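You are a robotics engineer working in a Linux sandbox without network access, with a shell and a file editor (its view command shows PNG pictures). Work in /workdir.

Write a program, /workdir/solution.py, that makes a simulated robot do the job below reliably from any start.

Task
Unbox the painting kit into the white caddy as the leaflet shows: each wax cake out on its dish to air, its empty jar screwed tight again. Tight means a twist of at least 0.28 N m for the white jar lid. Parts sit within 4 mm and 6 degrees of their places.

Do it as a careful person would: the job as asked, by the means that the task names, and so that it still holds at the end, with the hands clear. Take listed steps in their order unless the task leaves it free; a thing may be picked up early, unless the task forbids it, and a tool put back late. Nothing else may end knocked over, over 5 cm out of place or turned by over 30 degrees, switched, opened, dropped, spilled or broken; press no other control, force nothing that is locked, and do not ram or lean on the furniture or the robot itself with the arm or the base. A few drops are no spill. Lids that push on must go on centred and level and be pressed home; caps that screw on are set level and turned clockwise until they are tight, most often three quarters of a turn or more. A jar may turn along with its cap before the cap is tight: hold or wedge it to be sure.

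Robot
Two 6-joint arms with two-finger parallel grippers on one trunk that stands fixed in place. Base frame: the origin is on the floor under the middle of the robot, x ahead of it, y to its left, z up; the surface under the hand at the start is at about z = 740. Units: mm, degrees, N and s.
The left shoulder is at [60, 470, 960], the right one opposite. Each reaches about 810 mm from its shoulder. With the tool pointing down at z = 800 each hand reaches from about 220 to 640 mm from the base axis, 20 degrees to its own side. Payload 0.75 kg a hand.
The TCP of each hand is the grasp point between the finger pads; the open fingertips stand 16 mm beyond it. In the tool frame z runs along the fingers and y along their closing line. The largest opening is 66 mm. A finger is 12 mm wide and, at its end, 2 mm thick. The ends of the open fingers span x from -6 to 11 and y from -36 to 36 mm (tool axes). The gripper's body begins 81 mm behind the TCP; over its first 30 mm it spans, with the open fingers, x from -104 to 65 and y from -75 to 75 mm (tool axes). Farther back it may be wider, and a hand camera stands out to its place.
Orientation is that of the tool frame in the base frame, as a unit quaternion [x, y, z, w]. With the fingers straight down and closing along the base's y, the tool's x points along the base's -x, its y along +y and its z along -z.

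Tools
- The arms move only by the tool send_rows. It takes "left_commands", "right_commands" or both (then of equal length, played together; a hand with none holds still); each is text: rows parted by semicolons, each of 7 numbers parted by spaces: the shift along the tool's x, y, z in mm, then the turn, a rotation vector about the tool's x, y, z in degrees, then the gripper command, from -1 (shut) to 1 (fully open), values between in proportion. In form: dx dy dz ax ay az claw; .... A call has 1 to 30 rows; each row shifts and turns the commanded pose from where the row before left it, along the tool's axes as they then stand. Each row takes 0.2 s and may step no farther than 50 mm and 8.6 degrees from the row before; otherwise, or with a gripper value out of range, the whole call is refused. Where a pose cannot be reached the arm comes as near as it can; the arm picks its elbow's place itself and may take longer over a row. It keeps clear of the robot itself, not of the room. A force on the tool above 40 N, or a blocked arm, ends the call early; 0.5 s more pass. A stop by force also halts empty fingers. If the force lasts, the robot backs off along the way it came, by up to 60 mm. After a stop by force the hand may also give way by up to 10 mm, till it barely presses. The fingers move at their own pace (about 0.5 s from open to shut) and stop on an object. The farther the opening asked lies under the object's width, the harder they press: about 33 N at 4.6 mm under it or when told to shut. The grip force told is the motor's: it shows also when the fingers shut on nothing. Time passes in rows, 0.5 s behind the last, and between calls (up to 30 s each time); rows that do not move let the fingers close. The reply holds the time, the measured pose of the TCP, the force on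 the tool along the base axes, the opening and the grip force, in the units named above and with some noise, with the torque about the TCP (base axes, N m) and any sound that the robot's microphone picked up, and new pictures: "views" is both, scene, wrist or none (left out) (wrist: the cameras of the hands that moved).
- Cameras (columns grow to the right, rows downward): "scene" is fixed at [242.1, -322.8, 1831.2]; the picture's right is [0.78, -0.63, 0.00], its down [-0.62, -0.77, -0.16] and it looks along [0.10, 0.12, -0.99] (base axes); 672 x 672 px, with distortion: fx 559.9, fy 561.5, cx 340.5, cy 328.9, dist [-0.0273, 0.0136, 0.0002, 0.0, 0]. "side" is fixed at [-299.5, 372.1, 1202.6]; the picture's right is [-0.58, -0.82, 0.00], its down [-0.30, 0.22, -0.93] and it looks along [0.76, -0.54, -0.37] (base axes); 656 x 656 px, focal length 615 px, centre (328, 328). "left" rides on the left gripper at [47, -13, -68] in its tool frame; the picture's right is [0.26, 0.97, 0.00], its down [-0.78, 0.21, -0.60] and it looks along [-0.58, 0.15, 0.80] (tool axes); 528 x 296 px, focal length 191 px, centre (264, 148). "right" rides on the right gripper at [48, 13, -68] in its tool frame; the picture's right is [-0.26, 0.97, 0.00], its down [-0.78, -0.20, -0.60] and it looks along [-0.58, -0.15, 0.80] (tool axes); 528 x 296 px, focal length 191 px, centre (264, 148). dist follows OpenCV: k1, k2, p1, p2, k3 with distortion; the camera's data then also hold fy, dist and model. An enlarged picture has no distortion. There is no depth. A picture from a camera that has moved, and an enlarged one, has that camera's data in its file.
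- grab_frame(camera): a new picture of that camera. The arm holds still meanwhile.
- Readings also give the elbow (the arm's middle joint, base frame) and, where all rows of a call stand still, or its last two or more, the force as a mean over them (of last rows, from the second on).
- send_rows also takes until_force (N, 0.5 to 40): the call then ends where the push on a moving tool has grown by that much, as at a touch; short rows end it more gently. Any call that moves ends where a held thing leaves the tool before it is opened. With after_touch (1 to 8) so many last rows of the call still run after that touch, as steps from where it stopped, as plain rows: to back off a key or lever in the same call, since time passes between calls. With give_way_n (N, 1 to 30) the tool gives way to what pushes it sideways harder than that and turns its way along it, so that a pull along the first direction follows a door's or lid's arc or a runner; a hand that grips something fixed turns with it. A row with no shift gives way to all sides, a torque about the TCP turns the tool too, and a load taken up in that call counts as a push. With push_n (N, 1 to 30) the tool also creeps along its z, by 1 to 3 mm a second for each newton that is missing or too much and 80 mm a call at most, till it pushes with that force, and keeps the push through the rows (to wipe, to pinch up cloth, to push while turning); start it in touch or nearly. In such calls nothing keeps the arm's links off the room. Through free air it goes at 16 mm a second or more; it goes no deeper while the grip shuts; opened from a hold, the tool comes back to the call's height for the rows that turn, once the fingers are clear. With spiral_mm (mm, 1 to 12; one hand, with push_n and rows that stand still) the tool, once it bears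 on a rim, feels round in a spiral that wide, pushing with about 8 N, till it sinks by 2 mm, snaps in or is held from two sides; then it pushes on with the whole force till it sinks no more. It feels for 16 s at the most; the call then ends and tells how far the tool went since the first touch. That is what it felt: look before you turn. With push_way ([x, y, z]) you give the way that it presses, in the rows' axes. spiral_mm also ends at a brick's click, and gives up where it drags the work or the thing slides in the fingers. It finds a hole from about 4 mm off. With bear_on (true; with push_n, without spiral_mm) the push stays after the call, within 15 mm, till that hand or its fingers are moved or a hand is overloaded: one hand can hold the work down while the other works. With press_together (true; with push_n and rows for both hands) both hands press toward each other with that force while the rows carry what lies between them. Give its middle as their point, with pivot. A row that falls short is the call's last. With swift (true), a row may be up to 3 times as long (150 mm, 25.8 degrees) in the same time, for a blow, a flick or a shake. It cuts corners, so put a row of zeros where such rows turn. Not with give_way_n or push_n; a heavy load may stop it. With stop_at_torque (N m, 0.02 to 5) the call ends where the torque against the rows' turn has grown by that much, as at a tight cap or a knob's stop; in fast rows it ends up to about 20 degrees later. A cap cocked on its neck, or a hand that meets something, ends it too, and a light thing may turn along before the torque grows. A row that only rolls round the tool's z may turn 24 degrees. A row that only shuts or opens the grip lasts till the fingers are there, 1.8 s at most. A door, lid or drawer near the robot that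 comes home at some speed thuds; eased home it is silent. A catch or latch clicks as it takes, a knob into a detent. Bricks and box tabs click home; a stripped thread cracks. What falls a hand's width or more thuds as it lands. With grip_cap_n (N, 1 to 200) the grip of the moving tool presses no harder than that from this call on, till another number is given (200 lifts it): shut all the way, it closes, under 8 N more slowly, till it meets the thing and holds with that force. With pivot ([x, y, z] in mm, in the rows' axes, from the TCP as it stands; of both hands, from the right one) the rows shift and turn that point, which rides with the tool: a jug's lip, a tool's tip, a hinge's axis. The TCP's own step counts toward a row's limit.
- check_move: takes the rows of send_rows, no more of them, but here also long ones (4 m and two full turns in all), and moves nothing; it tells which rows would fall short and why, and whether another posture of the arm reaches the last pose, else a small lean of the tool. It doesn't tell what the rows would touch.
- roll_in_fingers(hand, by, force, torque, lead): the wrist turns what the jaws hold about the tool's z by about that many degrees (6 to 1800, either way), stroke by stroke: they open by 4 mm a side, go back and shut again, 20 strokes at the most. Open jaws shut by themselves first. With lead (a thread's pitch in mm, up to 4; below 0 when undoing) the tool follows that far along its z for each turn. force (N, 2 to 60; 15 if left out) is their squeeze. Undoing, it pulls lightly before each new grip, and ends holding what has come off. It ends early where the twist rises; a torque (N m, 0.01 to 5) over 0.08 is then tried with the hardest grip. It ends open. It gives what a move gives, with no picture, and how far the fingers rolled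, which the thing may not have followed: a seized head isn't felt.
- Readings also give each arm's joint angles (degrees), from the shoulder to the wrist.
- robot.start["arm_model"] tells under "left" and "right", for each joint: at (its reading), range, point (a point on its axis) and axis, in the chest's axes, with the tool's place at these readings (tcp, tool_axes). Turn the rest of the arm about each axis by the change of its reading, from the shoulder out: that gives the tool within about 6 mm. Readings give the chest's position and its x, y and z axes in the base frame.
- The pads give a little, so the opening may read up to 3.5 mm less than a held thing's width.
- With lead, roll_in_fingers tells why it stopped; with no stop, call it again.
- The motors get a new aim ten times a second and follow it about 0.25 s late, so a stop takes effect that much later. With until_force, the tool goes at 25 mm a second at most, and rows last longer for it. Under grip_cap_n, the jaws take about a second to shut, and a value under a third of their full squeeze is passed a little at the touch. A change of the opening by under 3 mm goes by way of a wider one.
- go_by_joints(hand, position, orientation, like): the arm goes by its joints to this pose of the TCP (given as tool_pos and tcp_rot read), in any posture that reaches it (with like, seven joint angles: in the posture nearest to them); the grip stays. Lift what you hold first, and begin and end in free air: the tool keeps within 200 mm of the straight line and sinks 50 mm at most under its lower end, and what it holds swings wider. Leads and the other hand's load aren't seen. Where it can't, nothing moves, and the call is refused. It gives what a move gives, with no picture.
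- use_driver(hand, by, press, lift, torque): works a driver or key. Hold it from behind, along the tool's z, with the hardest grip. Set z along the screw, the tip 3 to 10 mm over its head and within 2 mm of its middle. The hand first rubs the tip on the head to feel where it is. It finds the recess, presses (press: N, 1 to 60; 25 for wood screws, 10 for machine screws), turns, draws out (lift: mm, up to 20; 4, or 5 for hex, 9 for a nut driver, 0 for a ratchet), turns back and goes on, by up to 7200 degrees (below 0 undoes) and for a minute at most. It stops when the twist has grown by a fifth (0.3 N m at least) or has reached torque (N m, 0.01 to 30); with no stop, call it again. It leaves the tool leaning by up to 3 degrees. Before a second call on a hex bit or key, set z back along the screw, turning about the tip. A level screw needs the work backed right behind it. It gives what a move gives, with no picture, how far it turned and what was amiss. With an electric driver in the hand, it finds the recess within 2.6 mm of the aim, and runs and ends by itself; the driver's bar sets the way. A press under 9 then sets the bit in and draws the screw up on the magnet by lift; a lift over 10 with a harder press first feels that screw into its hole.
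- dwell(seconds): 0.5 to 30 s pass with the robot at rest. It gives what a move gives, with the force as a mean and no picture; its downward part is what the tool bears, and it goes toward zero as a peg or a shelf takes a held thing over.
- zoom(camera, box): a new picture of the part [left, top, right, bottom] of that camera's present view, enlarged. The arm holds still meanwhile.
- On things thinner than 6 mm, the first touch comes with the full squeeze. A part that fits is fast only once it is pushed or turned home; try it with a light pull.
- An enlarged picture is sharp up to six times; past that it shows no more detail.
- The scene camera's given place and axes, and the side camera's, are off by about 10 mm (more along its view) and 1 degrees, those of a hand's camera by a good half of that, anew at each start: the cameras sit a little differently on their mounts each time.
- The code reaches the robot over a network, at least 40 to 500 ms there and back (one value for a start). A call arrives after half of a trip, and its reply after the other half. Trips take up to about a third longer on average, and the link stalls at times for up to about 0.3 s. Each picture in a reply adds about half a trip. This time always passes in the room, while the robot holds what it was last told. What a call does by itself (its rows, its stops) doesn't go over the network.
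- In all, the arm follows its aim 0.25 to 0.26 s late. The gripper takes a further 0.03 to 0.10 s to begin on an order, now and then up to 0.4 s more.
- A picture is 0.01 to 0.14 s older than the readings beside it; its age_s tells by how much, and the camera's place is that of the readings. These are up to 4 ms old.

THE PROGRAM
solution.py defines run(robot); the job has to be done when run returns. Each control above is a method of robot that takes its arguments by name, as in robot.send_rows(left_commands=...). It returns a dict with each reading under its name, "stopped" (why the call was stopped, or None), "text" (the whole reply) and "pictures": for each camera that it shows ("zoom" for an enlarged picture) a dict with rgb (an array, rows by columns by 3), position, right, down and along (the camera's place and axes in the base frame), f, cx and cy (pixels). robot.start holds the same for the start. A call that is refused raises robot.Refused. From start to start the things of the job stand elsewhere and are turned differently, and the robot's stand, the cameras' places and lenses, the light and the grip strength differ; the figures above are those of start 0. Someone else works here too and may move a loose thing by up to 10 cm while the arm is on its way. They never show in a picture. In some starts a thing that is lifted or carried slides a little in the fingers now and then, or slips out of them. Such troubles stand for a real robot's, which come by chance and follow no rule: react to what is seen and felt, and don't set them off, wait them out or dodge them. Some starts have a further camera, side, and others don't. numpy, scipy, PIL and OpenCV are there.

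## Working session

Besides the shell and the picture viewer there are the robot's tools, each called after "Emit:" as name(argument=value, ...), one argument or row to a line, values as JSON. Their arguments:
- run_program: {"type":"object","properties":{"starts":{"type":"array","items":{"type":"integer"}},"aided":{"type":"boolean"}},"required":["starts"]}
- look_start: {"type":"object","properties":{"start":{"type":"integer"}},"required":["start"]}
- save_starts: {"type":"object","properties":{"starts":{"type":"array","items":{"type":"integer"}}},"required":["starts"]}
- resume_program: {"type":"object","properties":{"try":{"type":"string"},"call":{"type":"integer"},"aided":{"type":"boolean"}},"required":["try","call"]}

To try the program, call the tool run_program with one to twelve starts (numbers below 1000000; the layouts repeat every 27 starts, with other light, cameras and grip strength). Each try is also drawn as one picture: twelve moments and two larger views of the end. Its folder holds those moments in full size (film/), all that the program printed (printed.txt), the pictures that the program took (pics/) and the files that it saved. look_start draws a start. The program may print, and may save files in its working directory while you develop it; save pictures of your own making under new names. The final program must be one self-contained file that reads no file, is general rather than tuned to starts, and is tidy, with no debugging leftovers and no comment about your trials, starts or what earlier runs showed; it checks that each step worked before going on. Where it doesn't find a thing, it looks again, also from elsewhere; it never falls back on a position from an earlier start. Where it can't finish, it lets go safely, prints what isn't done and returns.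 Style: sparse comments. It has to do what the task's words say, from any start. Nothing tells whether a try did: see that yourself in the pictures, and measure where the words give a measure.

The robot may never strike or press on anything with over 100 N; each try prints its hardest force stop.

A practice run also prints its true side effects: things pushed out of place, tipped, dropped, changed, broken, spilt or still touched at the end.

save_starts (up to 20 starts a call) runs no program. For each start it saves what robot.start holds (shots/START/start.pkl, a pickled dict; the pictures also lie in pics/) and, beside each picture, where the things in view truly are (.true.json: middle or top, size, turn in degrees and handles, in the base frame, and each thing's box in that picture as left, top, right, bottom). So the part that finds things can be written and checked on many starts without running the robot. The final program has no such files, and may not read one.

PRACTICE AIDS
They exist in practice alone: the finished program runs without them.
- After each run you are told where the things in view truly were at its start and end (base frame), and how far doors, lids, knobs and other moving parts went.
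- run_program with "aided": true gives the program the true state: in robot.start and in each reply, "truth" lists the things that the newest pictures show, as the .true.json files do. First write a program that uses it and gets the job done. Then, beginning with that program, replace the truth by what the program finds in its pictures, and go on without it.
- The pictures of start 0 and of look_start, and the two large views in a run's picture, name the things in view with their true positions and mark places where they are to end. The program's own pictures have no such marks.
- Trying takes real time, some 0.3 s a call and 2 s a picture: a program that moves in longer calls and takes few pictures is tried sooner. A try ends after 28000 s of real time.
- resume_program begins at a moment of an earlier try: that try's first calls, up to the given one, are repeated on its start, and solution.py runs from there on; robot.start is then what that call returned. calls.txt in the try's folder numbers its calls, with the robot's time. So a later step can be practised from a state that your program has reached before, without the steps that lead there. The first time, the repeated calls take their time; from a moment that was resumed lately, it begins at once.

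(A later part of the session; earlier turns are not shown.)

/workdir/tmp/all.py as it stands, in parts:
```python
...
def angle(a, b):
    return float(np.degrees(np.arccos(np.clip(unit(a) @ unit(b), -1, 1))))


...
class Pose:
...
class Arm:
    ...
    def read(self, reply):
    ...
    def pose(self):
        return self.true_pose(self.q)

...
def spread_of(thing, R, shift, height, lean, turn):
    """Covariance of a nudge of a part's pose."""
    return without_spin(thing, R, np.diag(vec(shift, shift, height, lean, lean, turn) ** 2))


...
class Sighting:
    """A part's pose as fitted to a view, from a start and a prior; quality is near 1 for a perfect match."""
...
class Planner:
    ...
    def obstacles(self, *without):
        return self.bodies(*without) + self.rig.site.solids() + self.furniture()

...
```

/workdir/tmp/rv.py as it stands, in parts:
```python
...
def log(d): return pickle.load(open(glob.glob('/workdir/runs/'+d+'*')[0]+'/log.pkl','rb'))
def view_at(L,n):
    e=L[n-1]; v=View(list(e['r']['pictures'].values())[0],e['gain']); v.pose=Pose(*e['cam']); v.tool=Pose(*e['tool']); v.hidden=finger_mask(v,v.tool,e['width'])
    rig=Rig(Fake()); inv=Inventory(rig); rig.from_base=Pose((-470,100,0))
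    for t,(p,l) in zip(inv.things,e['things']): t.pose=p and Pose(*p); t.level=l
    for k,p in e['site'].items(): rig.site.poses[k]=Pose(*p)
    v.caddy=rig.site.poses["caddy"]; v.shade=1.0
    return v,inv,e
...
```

```bash
cd /workdir; grep -v "^  look\|^  settle" runs/027_start49/out.txt | cut -c1-190 | head -60; echo ......; grep -v "^  look\|^  settle" runs/027_start51/out.txt | cut -c1-190 | head -50
```

```text
SURVEY 11 t 6.8 C [ 470. -105.    0.] []
     pink wax cake [-104.95  330.18  758.  ] tilt 0.0 err [0.05 0.18 0.  ] true tilt 0 yaw -90.0 
     blue wax cake [-106.78  234.29  762.05] tilt 0.0 err [0.22 0.29 0.05] true tilt 0 yaw -89.0 
     jar [ 19.8  198.51 768.51] tilt 0.0 err [-0.2  -0.49  0.01] true tilt 0 yaw 27.0 
     jar [-145.89  419.79  755.49] tilt 0.0 err [ 0.11 -0.21 -0.01] true tilt 0 yaw 98.0 
     lilac tray [ 34.92 326.89 761.05] tilt 0.1 err [-0.08 -0.11  0.05] true tilt 0 yaw -163.0 
     lilac tray [-111.27  259.95  761.04] tilt 0.0 err [-0.27 -0.05  0.04] true tilt 0 yaw 90.0 
     pink tube [ 126.97 -339.87  775.99] tilt 0.0 err [-0.03  0.13 -0.01] true tilt 0 yaw 82.0 
     blue tube [  75.97 -315.79  779.99] tilt 0.0 err [-0.03  0.21 -0.01] true tilt 0 yaw 135.0 
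     pink pen [ -43.24 -227.79  777.4 ] tilt 90.0 err [-0.24  0.21 -0.6 ] true tilt 90 yaw 90.0 
     blue pen [ -43.27 -337.91  777.4 ] tilt 90.0 err [-0.27  0.09 -0.6 ] true tilt 90 yaw 90.0 
     tweezers [ -43.05 -282.35  773.49] tilt 90.0 err [-0.05 -0.35 -0.51] true tilt 90 yaw 90.0 
TRANSFER 11 t 6.8 real 126 pink wax cake left 24 24 [-104.95  330.18  758.  ] -> [-61.  36. 766.] final 0+1 q [ 46.  38.  94. -16.  67. -30.] [ 53.  55.  58.  15.  46. 145.]
  grip 13 (40,) 40.0 0.1 F [-5.4  6.8 -1.6]
  grip 15 (66.0,) 66.1 0.1 F [0.3 1.  1. ]
  seek pink wax cake q 0.96 shown 1.00 tint 1.00 [-104.78  329.86  758.01] tilt 0.0 err [ 0.22 -0.14  0.01] true tilt 0 yaw -90.0 
  seek pink wax cake q 0.96 shown 1.00 tint 1.00 [-104.47  330.22  758.03] tilt 0.0 err [0.53 0.22 0.03] true tilt 0 yaw -90.0 
  grip 28 (0, 5) 27.8 7.0 F [-1.   0.8  2.4]
  hold q 0.75 shown 0.42 d [-0.12 -0.06  0.02  0.01 -0.    0.  ] w 27.8 [-62.96  35.14 791.59] tilt 0.4 err [ 0.04  0.14 -0.41] true tilt 2 yaw 96.0
  hold q 0.61 shown 0.19 d [-0.04 -0.02 -0.01  0.    0.   -0.  ] w 27.8 [-59.36  34.81 780.55] tilt 0.3 err [ 0.64 -0.19 -0.45] true tilt 1 yaw 96.0
  ease True (np.float64(1.113435192928705), 1.5) (1.8 -0.9 11.2 F0) (0.8 -0.1 4.8 F1) (0.0 0.9 0.8 F1)
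  grip 37 (41,) 40.9 0.1 F [-0.5 -0.4  1. ]
  seek pink wax cake q 0.96 shown 1.00 tint 1.00 [-61.72  36.68 765.94] tilt 0.0 err [ 0.28 -0.32 -0.06] true tilt 0 yaw 96.0 
  => placed [0.99 0.06 0.02]
TRANSFER 39 t 81.0 real 211 blue wax cake left 12 12 [-106.78  234.29  762.05] -> [-137.   60.  754.]  5+0 q [  54.   32.  103.  -16.   37. -124.] [ 61.  52.  64.   6.  52. 142.]
  seek blue wax cake q 0.77 shown 1.00 tint 0.96 [-106.76  234.31  762.03] tilt 0.0 err [0.24 0.31 0.03] true tilt 0 yaw -89.0 
  seek blue wax cake q 0.87 shown 1.00 tint 0.99 [-106.85  234.54  762.06] tilt 0.0 err [0.15 0.54 0.06] true tilt 0 yaw -89.0 
  grip 51 (0, 5) 31.0 7.2 F [-1.2  2.2  2.7]
  hold q 0.39 shown 0.70 d [0. 0. 0. 0. 0. 0.] w 31.0 [-136.18   59.57  778.69] tilt 0.3 err [-1.18  0.57 -0.31] true tilt 1 yaw -172.0
  hold q 0.41 shown 0.72 d [ 0.28 -0.01  0.12 -0.   -0.01 -0.  ] w 32.2 [-136.69   57.03  765.66] tilt 0.7 err [-0.69  1.03  2.66] true tilt 18 yaw -170.0
  ease False (-0.3, 2.0) (0.4 -3.0 11.4 F0) (1.1 -4.4 10.5 F18) (1.8 -5.4 10.1 F22)
  hold q 0.58 shown 0.80 d [-0.49 -0.01  2.45  0.01  0.01  0.  ] w 32.5 [-133.75   59.75  762.36] tilt 0.7 err [-0.75  0.75 -0.64] true tilt 18 yaw -170.0
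  ease False (-0.3, 2.0) (3.3 -0.3 8.1 F0) (3.7 -0.9 8.3 F15)
  hold q 0.55 shown 0.80 d [-0.06 -0.01 -0.06  0.   -0.    0.  ] w 32.2 [-138.16   60.65  762.38] tilt 0.1 err [-1.16  0.65 -0.62] true tilt 18 yaw -171.0
  ease False (-0.3, 2.0) (-1.2 0.6 8.1 F0) (0.2 -2.1 7.8 F16)
  hold q 0.59 shown 0.80 d [ 0.04 -0.06 -0.14  0.32  3.69 -0.03] w 32.2 [-138.04   60.2   762.3 ] tilt 3.5 err [-1.04  0.2  -0.7 ] true tilt 17 yaw -171.0
  ease False (-0.3, 2.0) (-1.0 -0.1 8.0 F0) (-0.7 -1.2 7.7 F14)
TROUBLE 72 Trouble the blue wax cake does not go into its place
TROUBLE 75 Trouble the blue wax cake slipped out of the fingers
  grip 76 (10.0,) 9.9 0.1 F [ 0.5 -0.4  1. ]
SURVEY 85 t 160.2 C [ 470. -105.    0.] []
     pink wax cake [-54.35  33.57 770.  ] tilt 0.0 err [-0.35  0.57  1.  ] true tilt 13 yaw 97.0 
     blue wax cake [-136.11   60.34  756.69] tilt 12.2 err [-0.11 -0.66 -6.31] true tilt 14 yaw -170.0 
     jar [ 19.8  198.51 768.51] tilt 0.0 err [-0.2  -0.49  0.01] true tilt 0 yaw 27.0 
     jar [-145.89  419.79  755.49] tilt 0.0 err [ 0.11 -0.21 -0.01] true tilt 0 yaw 98.0 
     lilac tray [ 34.92 326.89 761.05] tilt 0.1 err [-0.08 -0.11  0.05] true tilt 0 yaw -163.0 
     lilac tray [ 34.63 326.34 765.06] tilt 0.0 err [-0.37 -0.66  4.06] true tilt 0 yaw -163.0 
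     pink tube [ 126.97 -339.87  775.99] tilt 0.0 err [-0.03  0.13 -0.01] true tilt 0 yaw 82.0 
     blue tube [  75.97 -315.79  779.99] tilt 0.0 err [-0.03  0.21 -0.01] true tilt 0 yaw 135.0 
     pink pen [ -43.24 -227.79  777.4 ] tilt 90.0 err [-0.24  0.21 -0.6 ] true tilt 90 yaw 90.0 
     blue pen [ -43.27 -337.91  777.4 ] tilt 90.0 err [-0.27  0.09 -0.6 ] true tilt 90 yaw 90.0 
     tweezers [ -43.05 -282.35  773.49] tilt 90.0 err [-0.05 -0.35 -0.51] true tilt 90 yaw 90.0 
TRANSFER 85 t 160.2 real 343 blue wax cake right 12 0 [-136.11   60.34  756.69] -> [-61. -36. 766.] final 0+1 q [  62.   42.   85.  -14.   48. -110.] [43. 40. 84.  0. 56. 43.]
  grip 87 (40,) 40.0 0.1 F [-4.6 -3.9 -1.1]
  grip 89 (66.0,) 66.1 0.0 F [-1.9 -1.8 -0.9]
  seek blue wax cake q 0.87 shown 1.00 tint 1.00 [-136.32   61.64  760.09] tilt 11.4 err [-0.32  0.64 -2.91] true tilt 14 yaw -170.0 LEANS
TROUBLE 95 Replan the blue wax cake is not where it was thought to be
TRANSFER 95 t 183.4 real 368 blue wax cake right 11 0 [-136.32   61.64  760.09] -> [-61. -36. 766.] final 0+1 q [  62.   41.   86.  -14.   48. -113.] [43. 39. 86. -1. 55. 43.]
  seek blue wax cake q 0.87 shown 1.00 tint 1.00 [-136.55   61.8   759.28] tilt 12.1 err [-0.55  0.8  -3.72] true tilt 14 yaw -170.0 LEANS
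  seek blue wax cake q 0.87 shown 1.00 tint 1.00 [-134.34   66.61  759.77] tilt 12.5 err [-1.34  0.61 -3.23] true tilt 15 yaw -170.0 LEANS
......
SURVEY 13 t 6.4 C [470. -55.   0.] []
     pink wax cake [-104.97  329.93  758.  ] tilt 0.0 err [ 0.03 -0.07 -0.  ] true tilt 0 yaw -90.0 
     blue wax cake [-105.01  233.99  757.99] tilt 0.0 err [-0.01 -0.01 -0.01] true tilt 0 yaw -90.0 
     jar [-109.92  271.71  768.49] tilt 0.0 err [ 0.08 -0.29 -0.01] true tilt 0 yaw -123.0 
     jar [-118.89  196.73  768.5 ] tilt 0.0 err [ 0.11 -0.27 -0.  ] true tilt 0 yaw -105.0 
     lilac tray [-19.99 281.87 760.99] tilt 0.1 err [ 0.01 -0.13 -0.01] true tilt 0 yaw -90.0 
     lilac tray [ 55.3  328.79 762.65] tilt 0.9 err [-0.7  -1.21  1.65] true tilt 0 yaw -100.0 
     pink tube [154.89 -91.01 767.  ] tilt 0.0 err [-0.11 -0.01 -0.  ] true tilt 0 yaw -106.0 
     blue tube [ 161.67 -220.04  752.5 ] tilt 90.0 err [-0.33 -0.04  0.5 ] true tilt 90 yaw 90.0 
     pink pen [ -43.   -227.38  777.39] tilt 90.0 err [-0.    0.62 -0.61] true tilt 90 yaw 90.0 
     blue pen [ -43.01 -337.44  777.4 ] tilt 90.0 err [-0.01  0.56 -0.6 ] true tilt 90 yaw 90.0 
     tweezers [ -42.8  -281.94  773.5 ] tilt 90.0 err [ 0.2   0.06 -0.5 ] true tilt 90 yaw 90.0 
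TRANSFER 13 t 6.4 real 127 pink wax cake left 24 24 [-104.97  329.93  758.  ] -> [-61.  36. 766.] final 0+0 q [ 43.  34. 103. -17.  63. -29.] [  59.   49.   71.  -18.   41. -138.]
  grip 15 (40,) 40.0 0.1 F [-5.   6.3 -1.4]
  grip 17 (66.0,) 65.9 0.2 F [-4.8  6.7 -2.2]
  seek pink wax cake q 0.96 shown 1.00 tint 0.78 [-104.88  330.14  758.14] tilt 0.0 err [0.12 0.14 0.14] true tilt 0 yaw -90.0 
  seek pink wax cake q 0.96 shown 1.00 tint 0.80 [-104.93  330.19  758.07] tilt 0.0 err [0.07 0.19 0.07] true tilt 0 yaw -90.0 
  grip 28 (0, 5) 28.1 3.8 F [ 0.2 -0.9  3.5]
  hold q 0.81 shown 0.42 d [-0.14 -0.01 -0.08 -0.   -0.01 -0.  ] w 28.1 [-63.47  33.08 793.18] tilt 0.4 err [0.53 0.08 0.18] true tilt 0 yaw 144.0
  hold q 0.73 shown 0.31 d [ 0.01 -0.03  0.03  0.   -0.   -0.  ] w 28.1 [-61.25  36.66 777.11] tilt 0.1 err [ 0.75 -0.34  0.11] true tilt 0 yaw 144.0
  ease True (np.float64(1.7430627054951628), 1.5) (-0.3 0.6 8.9 F0) (-0.9 1.9 2.6 F2) (0.6 -0.7 3.4 F2) (0.1 0.6 0.6 F1)
  grip 38 (41,) 41.0 0.0 F [-1.1  1.4  0.5]
  seek pink wax cake q 0.96 shown 1.00 tint 0.88 [-60.86  36.54 766.09] tilt 0.0 err [0.14 0.54 0.09] true tilt 0 yaw 144.0 
  => placed [0.55 0.09 0.02]
TRANSFER 40 t 83.3 real 212 blue wax cake left -24 -24 [-105.01  233.99  757.99] -> [-61. -36. 766.] final 2+5 q [ 53.  39.  93. -20.  62. 135.] [57. 60. 48.  4. 47. -3.]
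  seek blue wax cake q 0.65 shown 0.53 tint 0.60 [-104.8   233.83  758.01] tilt 0.0 err [ 0.2  -0.17  0.01] true tilt 0 yaw -90.0 
  seek blue wax cake q 0.00 shown 0.06 tint 0.00 [-104.8   233.83  758.01] tilt 0.0 err [ 0.2  -0.17  0.01] true tilt 0 yaw -90.0 
TROUBLE 46 Trouble the blue wax cake is not to be seen
  grip 47 (51.0,) 50.8 0.0 F [-1.   0.2  2.4]
SURVEY 59 t 112.5 C [470. -55.   0.] []
     pink wax cake [-60.86  36.54 766.09] tilt 0.0 err [0.14 0.54 0.09] true tilt 0 yaw 144.0 placed
     blue wax cake [-105.02  233.97  758.  ] tilt 0.0 err [-0.02 -0.03 -0.  ] true tilt 0 yaw -90.0 
     jar [-109.92  271.71  768.49] tilt 0.0 err [ 0.08 -0.29 -0.01] true tilt 0 yaw -123.0 
     jar [-118.89  196.73  768.5 ] tilt 0.0 err [ 0.11 -0.27 -0.  ] true tilt 0 yaw -105.0 
     lilac tray [-19.99 281.87 760.99] tilt 0.1 err [ 0.01 -0.13 -0.01] true tilt 0 yaw -90.0 
     lilac tray [ 55.3  328.79 762.65] tilt 0.9 err [-0.7  -1.21  1.65] true tilt 0 yaw -100.0 
     pink tube [154.89 -91.01 767.  ] tilt 0.0 err [-0.11 -0.01 -0.  ] true tilt 0 yaw -106.0 
     blue tube [ 161.67 -220.04  752.5 ] tilt 90.0 err [-0.33 -0.04  0.5 ] true tilt 90 yaw 90.0 
     pink pen [ -43.   -227.38  777.39] tilt 90.0 err [-0.    0.62 -0.61] true tilt 90 yaw 90.0 
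     blue pen [ -43.01 -337.44  777.4 ] tilt 90.0 err [-0.01  0.56 -0.6 ] true tilt 90 yaw 90.0 
     tweezers [ -42.8  -281.94  773.5 ] tilt 90.0 err [ 0.2   0.06 -0.5 ] true tilt 90 yaw 90.0 
TRANSFER 59 t 112.5 real 264 blue wax cake left -24 -24 [-105.02  233.97  758.  ] -> [-61. -36. 766.] final 3+5 q [ 53.  38.  94. -20.  62. 134.] [57. 60. 48.  4. 47. -3.]
  seek blue wax cake q 0.72 shown 0.53 tint 0.60 [-104.86  233.71  757.95] tilt 0.0 err [ 0.14 -0.29 -0.05] true tilt 0 yaw -90.0 
  seek blue wax cake q 0.00 shown 0.00 tint 0.00 [-104.86  233.71  757.95] tilt 0.0 err [ 0.14 -0.29 -0.05] true tilt 0 yaw -90.0 
TROUBLE 65 Trouble the blue wax cake is not to be seen
  grip 66 (51.8,) 51.8 0.0 F [-2.8  2.6  1. ]
SURVEY 78 t 143.5 C [470. -55.   0.] []
     pink wax cake [-60.86  36.54 766.09] tilt 0.0 err [0.14 0.54 0.09] true tilt 0 yaw 144.0 placed
     blue wax cake [-105.02  233.97  758.  ] tilt 0.0 err [-0.02 -0.03 -0.  ] true tilt 0 yaw -90.0 
     jar [-109.92  271.71  768.49] tilt 0.0 err [ 0.08 -0.29 -0.01] true tilt 0 yaw -123.0 
```

```bash
cd /workdir; cat tmp/t29.py; for s in 46 48 28; do echo == $s; grep "seek jar\|TROUBLE\|TRANSFER.*jar\|^     jar" runs/027_start$s/out.txt | cut -c1-150 | head -40; done
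```

```text
# t29.py RUN n idx ...: replay seek
exec(open('/workdir/tmp/rv.py').read().split("if __name__")[0])
ims=[]; a=sys.argv[1:]
while a:
    if 'start' in a[0]: L=log(a.pop(0))
    n=int(a.pop(0)); v,inv,e=view_at(L,n); i=e['sights'][0][0]; th=inv.things[i]
    r=inv.recheck(th,v); s=inv.seek(th,v,100); print(n,th.name,'from',th.pose.p,th.level,'recheck %.2f share %.2f tint %.2f'%(r.quality,r.share,r.tint),'->',s.pose.p,'tilt %.0f q %.2f share %.2f tint %.2f'%(angle(s.pose.R[:,2],Z),s.quality,s.share,s.tint),s.level)
    im=draw(v,np.zeros((0,3)),k=1.5); draw(v,th.outline(s.pose.inv()(v.pose.p)).moved(s.pose),k=1.5,im=im); ims.append(im)
mont(ims,2,'/workdir/tmp/m.png')
== 46
     jar [-134.05   -2.93  764.49] tilt 0.0 err [-0.05  0.07 -0.01] true tilt 0 yaw 121.0 
     jar [-138.21  413.74  760.35] tilt 18.9 err [-0.21  0.25 -0.07] true tilt 19 yaw -106.0 
TRANSFER 54 t 117.1 real 263 jar right 12 12 [-134.05   -2.93  764.49] -> [ -61.  -105.   772.5] final 0+0 q [58. 44. 78.  9. 67. 37.] [43. 36. 92.  9
  seek jar q 0.97 shown 1.00 tint 1.00 [-134.3    -3.03  764.75] tilt 0.0 err [-0.29 -0.03  0.25] true tilt 0 yaw 121.0 
  seek jar q 0.93 shown 0.96 tint 1.00 [-134.63   -2.95  765.04] tilt 0.1 err [-0.63  0.05  0.54] true tilt 0 yaw 121.0 
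  seek jar q 0.93 shown 1.00 tint 1.00 [ -60.04 -104.53  772.29] tilt 0.1 err [-0.05 -0.53 -0.21] true tilt 0 yaw 103.0 
TRANSFER 109 t 208.1 real 425 jar left 5 24 [-138.21  413.74  760.35] -> [-61.  105.  772.5] final 0+0 q [ 31.  11. 141. -10.  30. -50.] [46. 49. 69. 
  seek jar q 0.87 shown 1.00 tint 0.84 [-138.24  416.72  760.56] tilt 4.6 err [-0.23  3.6   0.07] true tilt 19 yaw -106.0 LEANS
TROUBLE 112 Replan the jar is not where it was thought to be
TRANSFER 112 t 217.7 real 436 jar left 7 12 [-138.24  416.72  760.56] -> [-61.  105.  772.5] final 0+0 q [ 32.  12. 140. -12.  33. -42.] [  60.   40. 
  seek jar q 0.87 shown 1.00 tint 0.84 [-139.2   415.95  759.76] tilt 7.4 err [-1.29  2.78 -0.73] true tilt 19 yaw -106.0 LEANS
  seek jar q 0.87 shown 1.00 tint 0.76 [-139.13  413.31  760.12] tilt 19.8 err [-1.24 -0.18 -0.29] true tilt 19 yaw -106.0 LEANS
TROUBLE 118 Replan the jar is not where it was thought to be
TRANSFER 118 t 225.0 real 446 jar left 20 0 [-139.13  413.31  760.12] -> [-61.  105.  772.5] final 0+0 q [  9.  12. 144.  39.  31.  51.] [55. 44. 74. 
  seek jar q 0.86 shown 1.00 tint 0.91 [-136.3   416.59  755.56] tilt 0.0 err [-0.3   3.59 -4.94] true tilt 19 yaw -101.0 
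TROUBLE 121 Replan the jar is not where it was thought to be
TRANSFER 121 t 234.9 real 458 jar left 12 12 [-136.3   416.59  755.56] -> [-61.  105.  772.5] final 0+0 q [ 33.  16. 136. -13.  38. -27.] [  60.   40.
  seek jar q 0.87 shown 1.00 tint 0.89 [-134.08  418.15  759.84] tilt 12.4 err [ 2.22  5.25 -0.62] true tilt 19 yaw -101.0 LEANS
TROUBLE 124 Replan the jar is not where it was thought to be
TRANSFER 124 t 244.3 real 471 jar left 17 12 [-134.08  418.15  759.84] -> [-61.  105.  772.5] final 1+0 q [ 41.  13. 141. -32.  34.  -1.] [  60.   40.
  seek jar q 0.82 shown 1.00 tint 0.87 [-135.14  417.26  759.73] tilt 13.9 err [ 1.21  4.36 -0.72] true tilt 19 yaw -101.0 LEANS
  seek jar q 0.84 shown 1.00 tint 0.89 [-136.48  413.78  760.  ] tilt 18.2 err [-0.51  0.32 -0.42] true tilt 19 yaw -101.0 LEANS
TROUBLE 130 Replan the jar is not where it was thought to be
TRANSFER 130 t 253.2 real 483 jar left 30 12 [-136.48  413.78  760.  ] -> [-61.  105.  772.5] final 0+0 q [  1.  16. 145.  54.  37.  28.] [  60.   40.
  seek jar q 0.88 shown 1.00 tint 0.98 [-133.39  416.96  755.58] tilt 0.0 err [ 0.61  2.96 -4.92] true tilt 19 yaw -94.0 
TROUBLE 133 Replan the jar is not where it was thought to be
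TRANSFER 133 t 262.6 real 496 jar left 12 12 [-133.39  416.96  755.58] -> [-61.  105.  772.5] final 0+0 q [ 35.  15. 138. -19.  35. -42.] [  60.   40.
  seek jar q 0.87 shown 1.00 tint 0.89 [-132.69  417.42  759.72] tilt 5.8 err [ 1.46  3.43 -0.77] true tilt 19 yaw -94.0 LEANS
  seek jar q 0.86 shown 0.98 tint 0.91 [-133.65  413.79  759.57] tilt 17.2 err [ 0.36 -0.66 -0.86] true tilt 19 yaw -94.0 LEANS
TROUBLE 139 Replan the jar is not where it was thought to be
TRANSFER 139 t 276.2 real 512 jar left 7 24 [-133.65  413.79  759.57] -> [-61.  105.  772.5] final 0+0 q [ 32.  12. 139. -12.  32. -47.] [46. 49. 69. 
  seek jar q 0.87 shown 1.00 tint 0.85 [-132.62  417.35  760.26] tilt 6.7 err [ 1.55  3.31 -0.23] true tilt 19 yaw -94.0 LEANS
TROUBLE 141 Replan the jar is not where it was thought to be
TRANSFER 141 t 279.1 real 518 jar left 10 12 [-132.62  417.35  760.26] -> [-61.  105.  772.5] final 0+0 q [ 35.  12. 140. -20.  32. -20.] [  60.   40.
  seek jar q 0.85 shown 1.00 tint 0.85 [-133.48  415.35  760.52] tilt 10.8 err [0.66 1.11 0.05] true tilt 19 yaw -94.0 LEANS
  seek jar q 0.84 shown 0.98 tint 0.76 [-129.53  413.46  760.96] tilt 33.8 err [ 5.12 -1.06  0.71] true tilt 19 yaw -94.0 LEANS
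TROUBLE 146 Trouble the jar has moved
     jar [ -60.04 -104.53  772.29] tilt 0.1 err [-0.05 -0.53 -0.21] true tilt 0 yaw 103.0 placed
     jar [-133.69  413.8   760.36] tilt 18.7 err [ 0.31 -0.69 -0.06] true tilt 19 yaw -94.0 
TRANSFER 156 t 296.1 real 580 jar left 5 24 [-133.69  413.8   760.36] -> [-61.  105.  772.5] final 0+0 q [ 31.  12. 140. -10.  31. -51.] [46. 49. 69. 
== 48
     jar [-139.83  307.92  768.5 ] tilt 0.1 err [ 0.17 -0.08 -0.  ] true tilt 0 yaw -148.0 
     jar [-55.64 412.99 760.72] tilt 19.5 err [ 0.38 -0.51  0.31] true tilt 20 yaw -20.0 
TRANSFER 54 t 136.6 real 308 jar left 12 12 [-139.83  307.92  768.5 ] -> [-61.  105.  772.5] final 0+0 q [ 42.  21. 121.   5.  47.  24.] [  61.   40. 
  seek jar q 0.95 shown 1.00 tint 1.00 [-140.61  308.28  768.52] tilt 0.1 err [-0.6   0.28  0.02] true tilt 0 yaw -148.0 
  seek jar q 0.69 shown 0.92 tint 1.00 [-140.83  308.16  768.53] tilt 0.1 err [-0.83  0.17  0.03] true tilt 0 yaw -148.0 
  seek jar q 0.95 shown 1.00 tint 1.00 [-61.31 105.68 772.22] tilt 0.1 err [-0.31 -0.32 -0.28] true tilt 0 yaw 43.0 
TRANSFER 107 t 244.8 real 480 jar left 20 40 [-55.64 412.99 760.72] -> [ -61.  -105.   772.5] final 0+1 q [ 33.  25. 119. -26.  48. -40.] [ 62.  60.  
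  seek jar q 0.87 shown 1.00 tint 1.00 [-54.44 417.91 760.62] tilt 12.0 err [1.83 5.07 0.15] true tilt 20 yaw -20.0 LEANS
TROUBLE 109 Trouble the jar has moved
     jar [-61.31 105.68 772.22] tilt 0.1 err [-0.31 -0.32 -0.28] true tilt 0 yaw 43.0 placed
     jar [-55.66 413.02 760.7 ] tilt 19.5 err [ 0.37 -0.48  0.29] true tilt 20 yaw -20.0 
TRANSFER 120 t 261.6 real 541 jar left 21 40 [-55.66 413.02 760.7 ] -> [ -61.  -105.   772.5] final 0+1 q [ 33.  25. 119. -25.  48. -40.] [ 62.  60.  
  seek jar q 0.81 shown 1.00 tint 1.00 [-56.36 413.2  760.71] tilt 21.3 err [-0.41 -0.34  0.31] true tilt 20 yaw -20.0 LEANS
  seek jar q 0.86 shown 0.94 tint 1.00 [-56.15 413.33 759.83] tilt 19.6 err [-0.18 -0.17 -0.58] true tilt 20 yaw -20.0 LEANS
  seek jar q 0.76 shown 1.00 tint 1.00 [ -60.8  -104.69  772.39] tilt 0.0 err [ 0.2  -0.69 -0.11] true tilt 0 yaw 167.0 
     jar [-61.8  103.95 772.22] tilt 0.1 err [ 0.21 -0.05 -0.28] true tilt 0 yaw 43.0 placed
     jar [ -61.95 -106.41  772.39] tilt 0.0 err [   0.05 -210.41   -0.11] true tilt 0 yaw 43.0 placed
== 28
     jar [-99.76 284.93 768.49] tilt 0.0 err [ 0.24 -0.07 -0.01] true tilt 0 yaw 66.0 
     jar [-131.19  417.88  759.23] tilt 15.9 err [ 0.82 -0.54 -0.21] true tilt 16 yaw 166.0 
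TRANSFER 56 t 100.5 real 270 jar left 12 12 [-99.76 284.93 768.49] -> [-61.  105.  772.5] final 0+0 q [ 37.  25. 114.  11.  47.  54.] [  60.   41.   8
  seek jar q 0.93 shown 1.00 tint 1.00 [-99.68 284.91 768.53] tilt 0.0 err [ 0.32 -0.09  0.03] true tilt 0 yaw 66.0 
  seek jar q 0.90 shown 0.91 tint 1.00 [-99.82 284.68 768.35] tilt 0.1 err [ 0.17 -0.32 -0.15] true tilt 0 yaw 66.0 
  seek jar q 0.95 shown 1.00 tint 1.00 [-61.2 104.1 772.3] tilt 0.1 err [-0.2  0.1 -0.2] true tilt 0 yaw -140.0 
TRANSFER 105 t 185.5 real 406 jar left 24 40 [-131.19  417.88  759.23] -> [ -61.  -105.   772.5] final 0+1 q [ 41.  20. 131. -28.  48. -27.] [  69.   
  seek jar q 0.78 shown 1.00 tint 1.00 [-131.22  417.94  760.2 ] tilt 17.2 err [ 0.79 -0.5   0.76] true tilt 16 yaw 166.0 LEANS
  seek jar q 0.78 shown 0.94 tint 1.00 [-131.41  418.24  759.68] tilt 15.7 err [ 0.56 -0.17  0.23] true tilt 16 yaw 166.0 LEANS
  seek jar q 0.91 shown 1.00 tint 1.00 [ -61.15 -105.34  772.28] tilt 0.1 err [ 0.85 -0.34 -0.22] true tilt 0 yaw 24.0 
TROUBLE 303 Trouble the blue pen has moved
     jar [-61.2 104.1 772.3] tilt 0.1 err [-0.2  0.1 -0.2] true tilt 0 yaw -140.0 placed
     jar [ -61.15 -105.34  772.28] tilt 0.1 err [ 0.85 -0.34 -0.22] true tilt 0 yaw 24.0 placed
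TROUBLE 319 Replan the blue pen is not where it was thought to be
     jar [-61.2 104.1 772.3] tilt 0.1 err [-0.2  0.1 -0.2] true tilt 0 yaw -140.0 placed
     jar [ -61.15 -105.34  772.28] tilt 0.1 err [ 0.85 -0.34 -0.22] true tilt 0 yaw 24.0 placed
```

```bash
cd /workdir; cat tmp/rv.py; cat src/l_jars.py
```

```text
# replay helpers: log(d), view_at(L,n) -> (view, inv)
exec(open('/workdir/tmp/lib.py').read())
class Fake:
    def __init__(s): s.start=pickle.load(open('/workdir/shots/0/start.pkl','rb'))
def log(d): return pickle.load(open(glob.glob('/workdir/runs/'+d+'*')[0]+'/log.pkl','rb'))
def view_at(L,n):
    e=L[n-1]; v=View(list(e['r']['pictures'].values())[0],e['gain']); v.pose=Pose(*e['cam']); v.tool=Pose(*e['tool']); v.hidden=finger_mask(v,v.tool,e['width'])
    rig=Rig(Fake()); inv=Inventory(rig); rig.from_base=Pose((-470,100,0))
    for t,(p,l) in zip(inv.things,e['things']): t.pose=p and Pose(*p); t.level=l
    for k,p in e['site'].items(): rig.site.poses[k]=Pose(*p)
    v.caddy=rig.site.poses["caddy"]; v.shade=1.0
    return v,inv,e
def overlay(L,n,k=2,site=False):
    v,inv,e=view_at(L,n); im=draw(v,np.zeros((0,3)),k=k)
    for i,p in e.get('sights',[]):
        p=Pose(*p); th=inv.things[i]; draw(v,th.outline(p.inv()(v.pose.p)).moved(p),k=k,im=im)
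    if site: ed=inv.rig.site.edges(v); draw(v,ed,k=k,im=im,ok=np.zeros(len(ed),bool))
    cv2.putText(im,str(n),(5,20),0,0.7,(255,255,0),2)
    return im
if __name__=='__main__' and len(sys.argv)>2 and sys.argv[0].endswith('rv.py'):
    ims=[]
    for a in sys.argv[1:]:
        if 'start' in a: L=log(a)
        else: ims.append(overlay(L,int(a.rstrip('s')),1.5 if len(sys.argv)<7 else 1,a.endswith('s')))
    mont(ims,2 if len(ims)<5 else 3,'/workdir/tmp/m.png')


# ---------------------------------------------------------------- the jars' lids

TIGHT = 0.39
PITCH = 3.0
ON_GLASS = Pose((-PAD_X, 0, -TIP - 3.5))
AXIS_POINT = ON_GLASS.inv().p


class Defeat(Exception):
    """The job cannot be finished."""


class Screwing:
    """One hand holds a jar by its lid, while the other takes the glass from below and turns it."""

    def __init__(self, hands, move):
        self.hands, self.move, self.stock, self.rig = hands, move, hands.stock, hands.rig
        self.jar, self.holder = move.thing, move.arm
        self.turner = next(arm for arm in self.rig.arms.values() if arm is not self.holder)

    def run(self):
        self.hands.make_known(self.turner)
        self.hands.pick(self.move)
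        self.holder.grip(0, 200)
        self.holder.held_width = self.holder.width
        try:
            cake = self.cake_inside(self.meet())
            if cake:
                self.empty(cake)
            self.tighten()
        finally:
            self.withdraw()
        self.jar.tight = True
        if cake:
            self.hands.set_down(self.holder)
        else:
            self.hands.place(self.move)

    def fits(self, arm, q):
        if q is None or (q < Q_LOW + 8).any() or (q > Q_HIGH - 8).any() or abs(q[4]) < 18:
            return False
        return self.stock.planner.wrist_room(self.rig.from_base * chain(arm.side, q)[0]) > WRIST_ROOM

    def postures(self):
        """Poses and joint angles at which the hands face each other, their fingers in line and the jar's mouth raised."""
        options = []
        for x, y, z, turn, spin in itertools.product((-137, -60), (0, 70), (1070, 1110), (-25, 0, 25), range(0, 360, 15)):
            middle = self.rig.site.poses["caddy"]((x, self.rig.from_base.p[1] + y * self.holder.side, z))
            pose = Pose(middle, about_z(90 * self.holder.side + turn) @ about_y(62) @ about_z(spin))
            lid = pose * self.holder.hold.inv()
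            for flip in (0, 180):
                glass = aligned(self.jar, pose, ON_GLASS, lid * Pose(R=about_z(flip)))
                stops = (self.holder, lid), (self.turner, glass), (self.turner, glass * Pose(-Z * 80))
                qs = [arm.joints_for(tool, exact=False) for arm, tool in stops]
                if all(self.fits(arm, q) for (arm, _), q in zip(stops, qs)):
                    options.append((wrist_strain(qs[0]) + wrist_strain(qs[1]), len(options), lid, glass, qs[:2]))
        if not options:
            raise Trouble("the hands cannot meet at the jar")
        return min(options)[2:]

    def glass(self, back=0.0, like=None):
        """The turning hand's pose on the glass, or so far behind it."""
        return aligned(self.jar, self.holder.pose * self.holder.hold, Pose(-Z * back) * ON_GLASS, like or self.turner.pose)

    def meet(self):
        """Brings the hands together, and gives a view of the jar from below."""
        hands, holder, turner = self.hands, self.holder, self.turner
        lid, glass, (q_lid, q_glass) = self.postures()
        hands.travel(holder, holder.joints_for(lid, q_lid))
        hands.check_hold(holder, 0.4)
        turner.opening = 56
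        hands.travel(turner, turner.joints_for(self.glass(80, glass), q_glass))
        hands.move(turner, self.glass(30, glass))
        return turner.picture()

    def cake_inside(self, view):
        """The missing cake that shows through the glass, if any."""
        uv = view.project((self.holder.pose * self.holder.hold)(np.mgrid[-9:10:3, -9:10:3, -8:-7].reshape(3, -1).T))
        shares = {view.sample(uv, view.tint(t)).mean(): t for t in self.stock.things if isinstance(t, Cake) and t.pose is None}
        return shares[max(shares)] if shares and max(shares) > 0.35 else None

    def take_glass(self, force):
        turner = self.turner
        if turner.opening > 0:
            if norm(self.glass().p - turner.pose.p) > 12:
                turner.settle(self.glass(22), (1.5, 2.0, 2.0), AXIS_POINT, 3)
                self.hands.move(turner, self.glass(), 5)
            turner.settle(self.glass(), (1.1, 1.2, 1.5), AXIS_POINT, 4)
        turner.grip(0, force)
        if not 34.5 < turner.width < 40.5 or not self.hands.still_holds(self.holder):
            raise Trouble("the second hand missed the jar")

    def twist(self):
        """The torque between the hands, as the mean of what both arms read."""
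        return (self.holder.torque - self.turner.torque) @ self.turner.told.R[:, 2] / 2

    def roll(self, by, step, pitch=0.0, start=None, **options):
        """Turns the hand about the jar's axis; tells whether it went all the way."""
        turner, path, q = self.turner, [], self.turner.q
        start = (start or turner.pose) * ON_GLASS.inv()
        for turn in np.linspace(0, by, int(abs(by) / step) + 2)[1:]:
            q = turner.joints_for(start * Pose(Z * pitch * turn / 360, about_z(turn)) * ON_GLASS, q)
            path.append(q)
        return turner.follow(path, False, **options)

    def room(self, way):
        """How many degrees the turning hand can still roll this way."""
        return 162 + way * self.turner.side * self.turner.q[5]

    def regrip(self, way, force):
        """Lets go of the glass, rolls back as far as the wrist goes, and takes hold again."""
        self.turner.grip(50)
        self.roll(-way * self.room(-way), 7.5, start=self.glass(3))
        self.take_glass(force)

    def strain(self):
        """Twists in small steps; tells whether the twist reached its mark before the glass had turned much."""
        turner, first, readings = self.turner, self.turner.q[5], [0.0]
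        while abs(turner.q[5] - first) < 14 and len(readings) < 30:
            step = 0.0 if readings[-1] > TIGHT else float(np.clip(8 * (TIGHT - readings[-1]), 0.7, 2.0))
            self.rig.send(turner.rows([turner.aim - np.eye(6)[5] * turner.side * step]), [turner])
            readings.append(self.twist())
            if min(readings[-2:]) > TIGHT - 0.04 and np.mean(readings[-2:]) > TIGHT:
                return turner.width > 34.5
        return False

    def tighten(self):
        for _ in range(9):
            if self.room(1) < 30:
                self.regrip(1, 200)
            else:
                self.take_glass(200)
            if self.strain():
                return
            if self.twist() < 0.2:
                self.turner.grip(0, 12)
                self.roll(self.room(1), 4, PITCH, stop_at_torque=0.15)
            self.turner.grip(48)
        raise Trouble("the lid does not get tight")

    def gap(self):
        """How far the glass has been drawn from the lid."""
        return -((self.holder.pose * self.holder.hold).inv() * self.turner.pose)(AXIS_POINT)[2]

    def comes_off(self):
        """Pulls lightly at the glass; if the thread holds, the hand goes back."""
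        turner, before, pose = self.turner, self.gap(), self.turner.pose
        turner.move(pose * Pose(-Z * 12), 3, free=False)
        if self.gap() > before + 6:
            return True
        turner.move(pose, 3, free=False)
        return False

    def unscrew(self):
        """Takes the glass off the lid; gives both arms' joint angles as they were when it came off."""
        turner = self.turner
        self.roll(self.room(1), 7.5)
        self.take_glass(200)
        for _ in range(5):
            self.roll(-20, 2.0)
            self.roll(-self.room(-1), 7, PITCH)
            if turner.width < 34.5:
                raise Trouble("the jar does not open")
            joints = self.holder.q, turner.q
            if self.comes_off():
                return joints
            self.regrip(-1, 200)
        raise Trouble("the jar does not open")

    def pouring(self, spot, turn, spin, obstacles):
        """The cost and the joint angles of tipping the glass over a spot, as low as the hand allows."""
        turner, path, heights = self.turner, [self.turner.q], []
        shape = np.vstack([hand_shape(turner.side, 38)[0][::4], ON_GLASS.inv()(cylinder(20, -15, 13).skin(10))])
        way = about_z(heading(spot - self.rig.from_base(shoulder(turner.side))) + turn)
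        for pitch in np.linspace(80, 145, 12):
            R = way @ about_y(pitch) @ about_z(spin)
            tool = Pose(spot - R @ (AXIS_POINT + Z * 12), R)
            points = tool(shape)
            height = spot[2] + 9 - points[:, 2].min()
            while obstacles.distance(points + Z * height).min() < 8:
                height += 5
            q = turner.joints_for(tool.shifted(Z * height), path[-1] * (1, 1, 1, 1, 1, bool(heights)), False)
            if not self.fits(turner, q):
                return NEVER, None
            path.append(q)
            heights.append(height)
        if min(turner.true_pose(q).R[2, 2] for q in np.linspace(*path[:2], 9)) < 0.12:
            return NEVER, None
        return np.mean(heights[4:]) / 6 + np.mean([wrist_strain(q) for q in path]), path[1:]

    def way_to_pour(self):
        planner, cake = self.stock.planner, self.stock.things[0]
        obstacles = planner.obstacles(self.jar)
        spots = planner.free_spots(cake, obstacles, 0, True, 22)
        ways = [self.pouring(s.p - Z * cake.half, turn, spin, obstacles.near(s.p, 300))
                for s in spots for turn in (-50, -25, 25, 50) for spin in (0, 90, -90)]
        cost, path = min(ways, key=lambda w: w[0], default=(NEVER, None))
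        if cost == NEVER:
            raise Trouble("there is no room to empty the jar")
        return path

    def pour(self, path):
        self.hands.travel(self.turner, path[0])
        self.turner.follow([q for a, b in zip(path, path[1:]) for q in np.linspace(a, b, 3)[1:]] + path[-1:] * 5, False)

    def empty(self, cake):
        """Opens the jar, tips the cake out at a free spot, and sets the glass back on its lid."""
        hands, holder, turner = self.hands, self.holder, self.turner
        path = self.way_to_pour()
        q_lid, q_glass = self.unscrew()
        axis, self.jar.pose = turner.pose.R[:, 2], None
        with hands.regardless():
            hands.move(turner, turner.pose.shifted(-35 * axis), 6)
            hands.move(holder, holder.pose.shifted(60 * axis))
            hands.travel(holder, parked(holder))
            for _ in range(2):
                if cake.pose is None:
                    self.pour(path)
                    hands.rise(turner, 70)
                    hands.travel(turner, parked(turner))
                    self.stock.survey()
        for _ in range(6):
            with hands.regardless():
                return self.close(q_lid, q_glass)
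        self.abandon()

    def engage(self, seat):
        """Guides the glass into its lid; seat is the turning hand's pose there, in the other hand's frame."""
        turner, point, before, stalls = self.turner, AXIS_POINT + Z * 12, NEVER, 0
        for _ in range(22):
            miss, axis = turner.miss(self.holder.pose * seat, point), turner.pose.R[:, 2]
            left = miss[:3] @ axis
            if left < 0.7:
                return
            off = miss[:3] - left * axis
            advance = min(left + 0.5, 2.0) if norm(off) < 1.0 or not 6 < left < 9 else 0.2
            stalls, before = stalls + (advance > 1) if before - left < 0.4 else 0, left
            if stalls > 2:
                break
            turner.creep(point, np.r_[0.8 * off + advance * axis, 0.4 * miss[3:]], (0.45, 0.45, 0.6))
        turner.feel_in(axis)

    def close(self, q_lid, q_glass):
        """Sets the glass on its lid, and turns it till the thread holds."""
        hands, holder, turner = self.hands, self.holder, self.turner
        if norm(holder.q - q_lid) > 10:
            hands.travel(holder, q_lid)
        seat = holder.true_pose(q_lid).inv() * turner.true_pose(q_glass)
        if norm(turner.q[:5] - q_glass[:5]) > 15:
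            hands.travel(turner, turner.joints_for(holder.pose * seat * Pose(-Z * 70), q_glass))
        hands.move(turner, holder.pose * seat * Pose(-Z * 15), 6)
        self.engage(seat)
        self.roll(self.room(1), 5, PITCH, turner.pose * Pose(Z * 3.5), stop_at_torque=0.25)
        if self.comes_off():
            self.roll(-self.room(-1), 7.5, start=turner.pose * Pose(-Z * 5))
            raise Trouble("the lid's thread did not catch")

    def abandon(self):
        """Lays the glass down, and leaves the other hand to do the same with the lid."""
        hands, holder, turner = self.hands, self.holder, self.turner
        holder.hold = holder.hold * Pose(Z * 19)
        hands.move(turner, turner.pose * Pose(-Z * 35), 6)
        hands.travel(holder, parked(holder))
        self.pour(self.way_to_pour())
        turner.grip(56)
        raise Defeat("the jar cannot be closed again")

    def withdraw(self):
        turner = self.turner
        if norm(turner.q - parked(turner)) > 10:
            turner.grip(56)
            self.hands.move(turner, turner.pose * Pose(-Z * 75))
            self.hands.travel(turner, parked(turner))


def wrist_strain(q):
    return norm(q[3:] / (60, 70, 110)) ** 2
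```

```bash
cd /workdir; grep -n -B3 "seek jar" runs/027_start46/out.txt | grep "look" | cut -c1-60 | sed -n 4,12p;  grep -n -B3 "seek jar" runs/027_start48/out.txt | grep "look" | cut -c1-60 | sed -n 4,7p; python3 tmp/rv.py 027_start46 112 121 027_start48 109 122
```

```text
62-  look 68 right  [-0.11 -0.19 -0.24 -0.09  0.01 -0.08] F 
81-  look 109 right  [ 0.11  0.14  0.26  0.09 -0.04 -0.08] F
85-  look 112 left  [-0.03 -0.34  0.34 -0.07 -0.05  0.02] F 
89-  look 114 left  [ 0.33 -0.09 -0.28  0.08  0.02  0.11] F 
93-  look 118 left  [ 0.02 -0.   -0.05 -0.01  0.02 -0.04] F 
97-  look 121 left  [ 0.36  0.23 -0.07  0.01 -0.03 -0.04] F 
101-  look 124 left NOT FIXED [0. 0. 0. 0. 0. 0.] F [-0.9  0
105-  look 126 left NOT FIXED [0. 0. 0. 0. 0. 0.] F [ 2.8 -2
109-  look 130 left NOT FIXED [0. 0. 0. 0. 0. 0.] F [-2.   1
62-  look 69 left  [-0.23  0.26 -0.18  0.04 -0.05 -0.05] F [
81-  look 107 left  [-0.06 -0.01  0.29 -0.05  0.03  0.06] F 
85-  look 109 left NOT FIXED [0. 0. 0. 0. 0. 0.] F [ 3.6 -2.
102-  look 122 left NOT FIXED [0. 0. 0. 0. 0. 0.] F [-4.4  2
```

View /workdir/tmp/m.png

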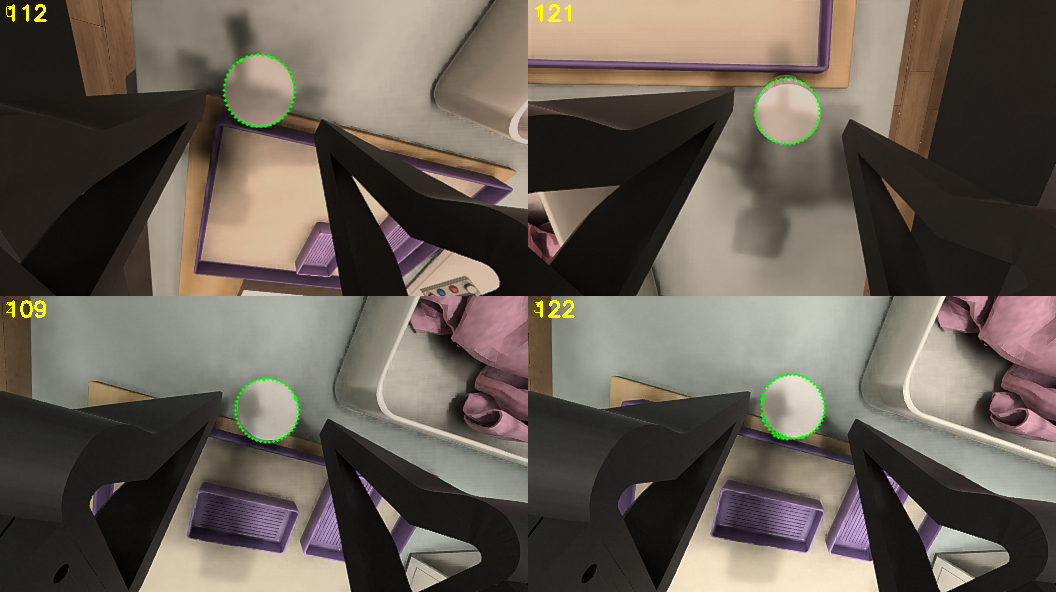

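```bash
cd /workdir; cat > tmp/t31.py <<'E'
exec(open('/workdir/tmp/rv.py').read().split("if __name__")[0])
for run,C in (('027_start46',(420,-55,0)),('027_start48',(420,-55,0)),('027_start28',(420,-55,0)),('026_start42',(420,-55,0))):
    L=log(run); P=None
    for n,e in enumerate(L,1):
        if 'sights' not in e or e['load']: continue
        i=e['sights'][0][0]
        if i not in (2,3): continue
        v,inv,e=view_at(L,n); th=inv.things[i]
        T=[t for t in e['r']['truth'] if t['name']=='wax jar' and 10<t['tilt']<30]
        if not T or th.pose.p[1]<400: continue
        P=P or th.pose
        c=np.array(T[0]['centre'])-C; th.pose=Pose((c[0],*P.p[1:]),P.R); th.level=False; out=[]
        for lean,h in ((5,2.5),(2,2.5),(1.5,1.5)):
            s=Sighting(th,v,inv.planner.obstacles(th),th.pose,spread_of(th,th.pose.R,2.2,h,lean,4),3,False)
            out.append(f'q{s.quality:.2f} dR{angle(s.pose.R[:,2],P.R[:,2]):.1f} lid{s.pose(Z*9.5)-th.pose(Z*9.5)}')
        print(run[-2:],n,e['fixed'],*out,sep=' | ')
E
python3 tmp/t31.py
```

```text
46 | 112 | True | q0.97 dR0.7 lid[-0.2  -0.31 -0.67] | q0.97 dR0.1 lid[-0.19 -0.31 -0.73] | q0.97 dR0.1 lid[-0.2  -0.29 -0.61]
46 | 114 | True | q0.95 dR0.9 lid[-0.5  -0.22 -0.33] | q0.97 dR0.2 lid[-0.48 -0.23 -0.42] | q0.97 dR0.1 lid[-0.49 -0.22 -0.36]
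46 | 118 | True | q0.97 dR0.7 lid[-0.31 -0.51 -0.58] | q0.96 dR0.1 lid[-0.31 -0.51 -0.58] | q0.96 dR0.1 lid[-0.31 -0.5  -0.55]
46 | 121 | True | q0.94 dR0.3 lid[-0.1   0.16 -0.78] | q0.94 dR0.2 lid[-0.1   0.16 -0.81] | q0.94 dR0.3 lid[-0.09  0.16 -0.71]
46 | 124 | False | q0.97 dR0.7 lid[-0.25 -0.07 -0.27] | q0.97 dR0.4 lid[-0.23 -0.07 -0.36] | q0.97 dR0.3 lid[-0.24 -0.07 -0.3 ]
46 | 126 | False | q0.83 dR2.0 lid[-0.74  0.03  0.1 ] | q0.83 dR1.2 lid[-0.56 -0.   -0.27] | q0.83 dR1.0 lid[-0.55 -0.01 -0.29]
46 | 130 | False | q0.96 dR1.2 lid[-0.29 -0.01 -0.25] | q0.95 dR0.7 lid[-0.22 -0.04 -0.39] | q0.93 dR0.6 lid[-0.22 -0.04 -0.37]
46 | 133 | True | q0.91 dR3.9 lid[ 0.37 -0.22 -0.14] | q0.82 dR0.8 lid[ 0.38 -0.09  0.17] | q0.82 dR0.5 lid[ 0.39 -0.06  0.13]
46 | 136 | True | q0.97 dR0.2 lid[ 0.24 -0.14 -0.34] | q0.97 dR0.1 lid[ 0.24 -0.14 -0.35] | q0.97 dR0.1 lid[ 0.24 -0.14 -0.31]
46 | 139 | True | q0.97 dR0.5 lid[ 0.27 -0.17 -0.51] | q0.97 dR0.2 lid[ 0.28 -0.18 -0.54] | q0.97 dR0.2 lid[ 0.27 -0.17 -0.52]
46 | 141 | True | q0.97 dR0.7 lid[ 0.23 -0.15 -0.57] | q0.97 dR0.2 lid[ 0.23 -0.14 -0.6 ] | q0.97 dR0.1 lid[ 0.22 -0.13 -0.53]
46 | 143 | True | q0.92 dR2.0 lid[-0.02 -0.08  0.09] | q0.94 dR1.0 lid[ 0.03 -0.14 -0.04] | q0.94 dR0.7 lid[ 0.04 -0.14 -0.05]
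46 | 146 | False | q0.96 dR1.6 lid[ 0.26  0.02 -0.37] | q0.89 dR0.7 lid[ 0.24  0.1  -0.23] | q0.93 dR0.5 lid[ 0.16  0.17 -0.11]
46 | 158 | True | q0.97 dR0.3 lid[ 0.3  -0.2  -0.39] | q0.97 dR0.1 lid[ 0.3  -0.2  -0.42] | q0.97 dR0.1 lid[ 0.29 -0.19 -0.36]
46 | 160 | True | q0.91 dR2.0 lid[ 0.03 -0.11  0.34] | q0.90 dR0.6 lid[ 0.09 -0.09  0.38] | q0.90 dR0.4 lid[ 0.11 -0.09  0.32]
46 | 163 | False | q0.93 dR1.0 lid[0.39 0.14 0.1 ] | q0.95 dR0.4 lid[0.4  0.13 0.06] | q0.95 dR0.3 lid[0.4  0.12 0.06]
46 | 166 | True | q0.89 dR3.1 lid[ 0.51 -0.23  0.05] | q0.85 dR0.4 lid[ 0.46 -0.03  0.01] | q0.87 dR0.1 lid[ 0.45 -0.01 -0.02]
46 | 397 | True | q0.97 dR0.5 lid[ 0.22 -0.26 -0.45] | q0.97 dR0.1 lid[ 0.23 -0.26 -0.52] | q0.97 dR0.2 lid[ 0.23 -0.26 -0.46]
46 | 401 | True | q0.92 dR1.3 lid[0.31 0.42 0.29] | q0.89 dR0.5 lid[0.3  0.45 0.34] | q0.89 dR0.3 lid[0.3  0.44 0.33]
48 | 109 | False | q0.93 dR2.5 lid[-0.07  0.26 -0.2 ] | q0.93 dR0.9 lid[-0.07  0.23 -0.44] | q0.90 dR0.4 lid[-0.11  0.19 -0.32]
48 | 122 | False | q0.91 dR2.3 lid[ 0.19  0.4  -0.74] | q0.88 dR0.9 lid[ 0.22  0.36 -0.92] | q0.90 dR0.5 lid[ 0.13  0.34 -0.65]
48 | 126 | False | q0.93 dR1.0 lid[ 0.22  0.3  -1.13] | q0.93 dR0.4 lid[ 0.23  0.3  -1.13] | q0.93 dR0.4 lid[ 0.21  0.31 -1.03]
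28 | 107 | True | q0.88 dR1.0 lid[0.85 0.26 0.25] | q0.87 dR0.5 lid[0.88 0.28 0.05] | q0.87 dR0.3 lid[0.88 0.28 0.01]
28 | 110 | False | q0.86 dR1.7 lid[0.85 0.33 0.35] | q0.90 dR0.7 lid[0.87 0.33 0.28] | q0.90 dR0.5 lid[0.88 0.33 0.24]
```

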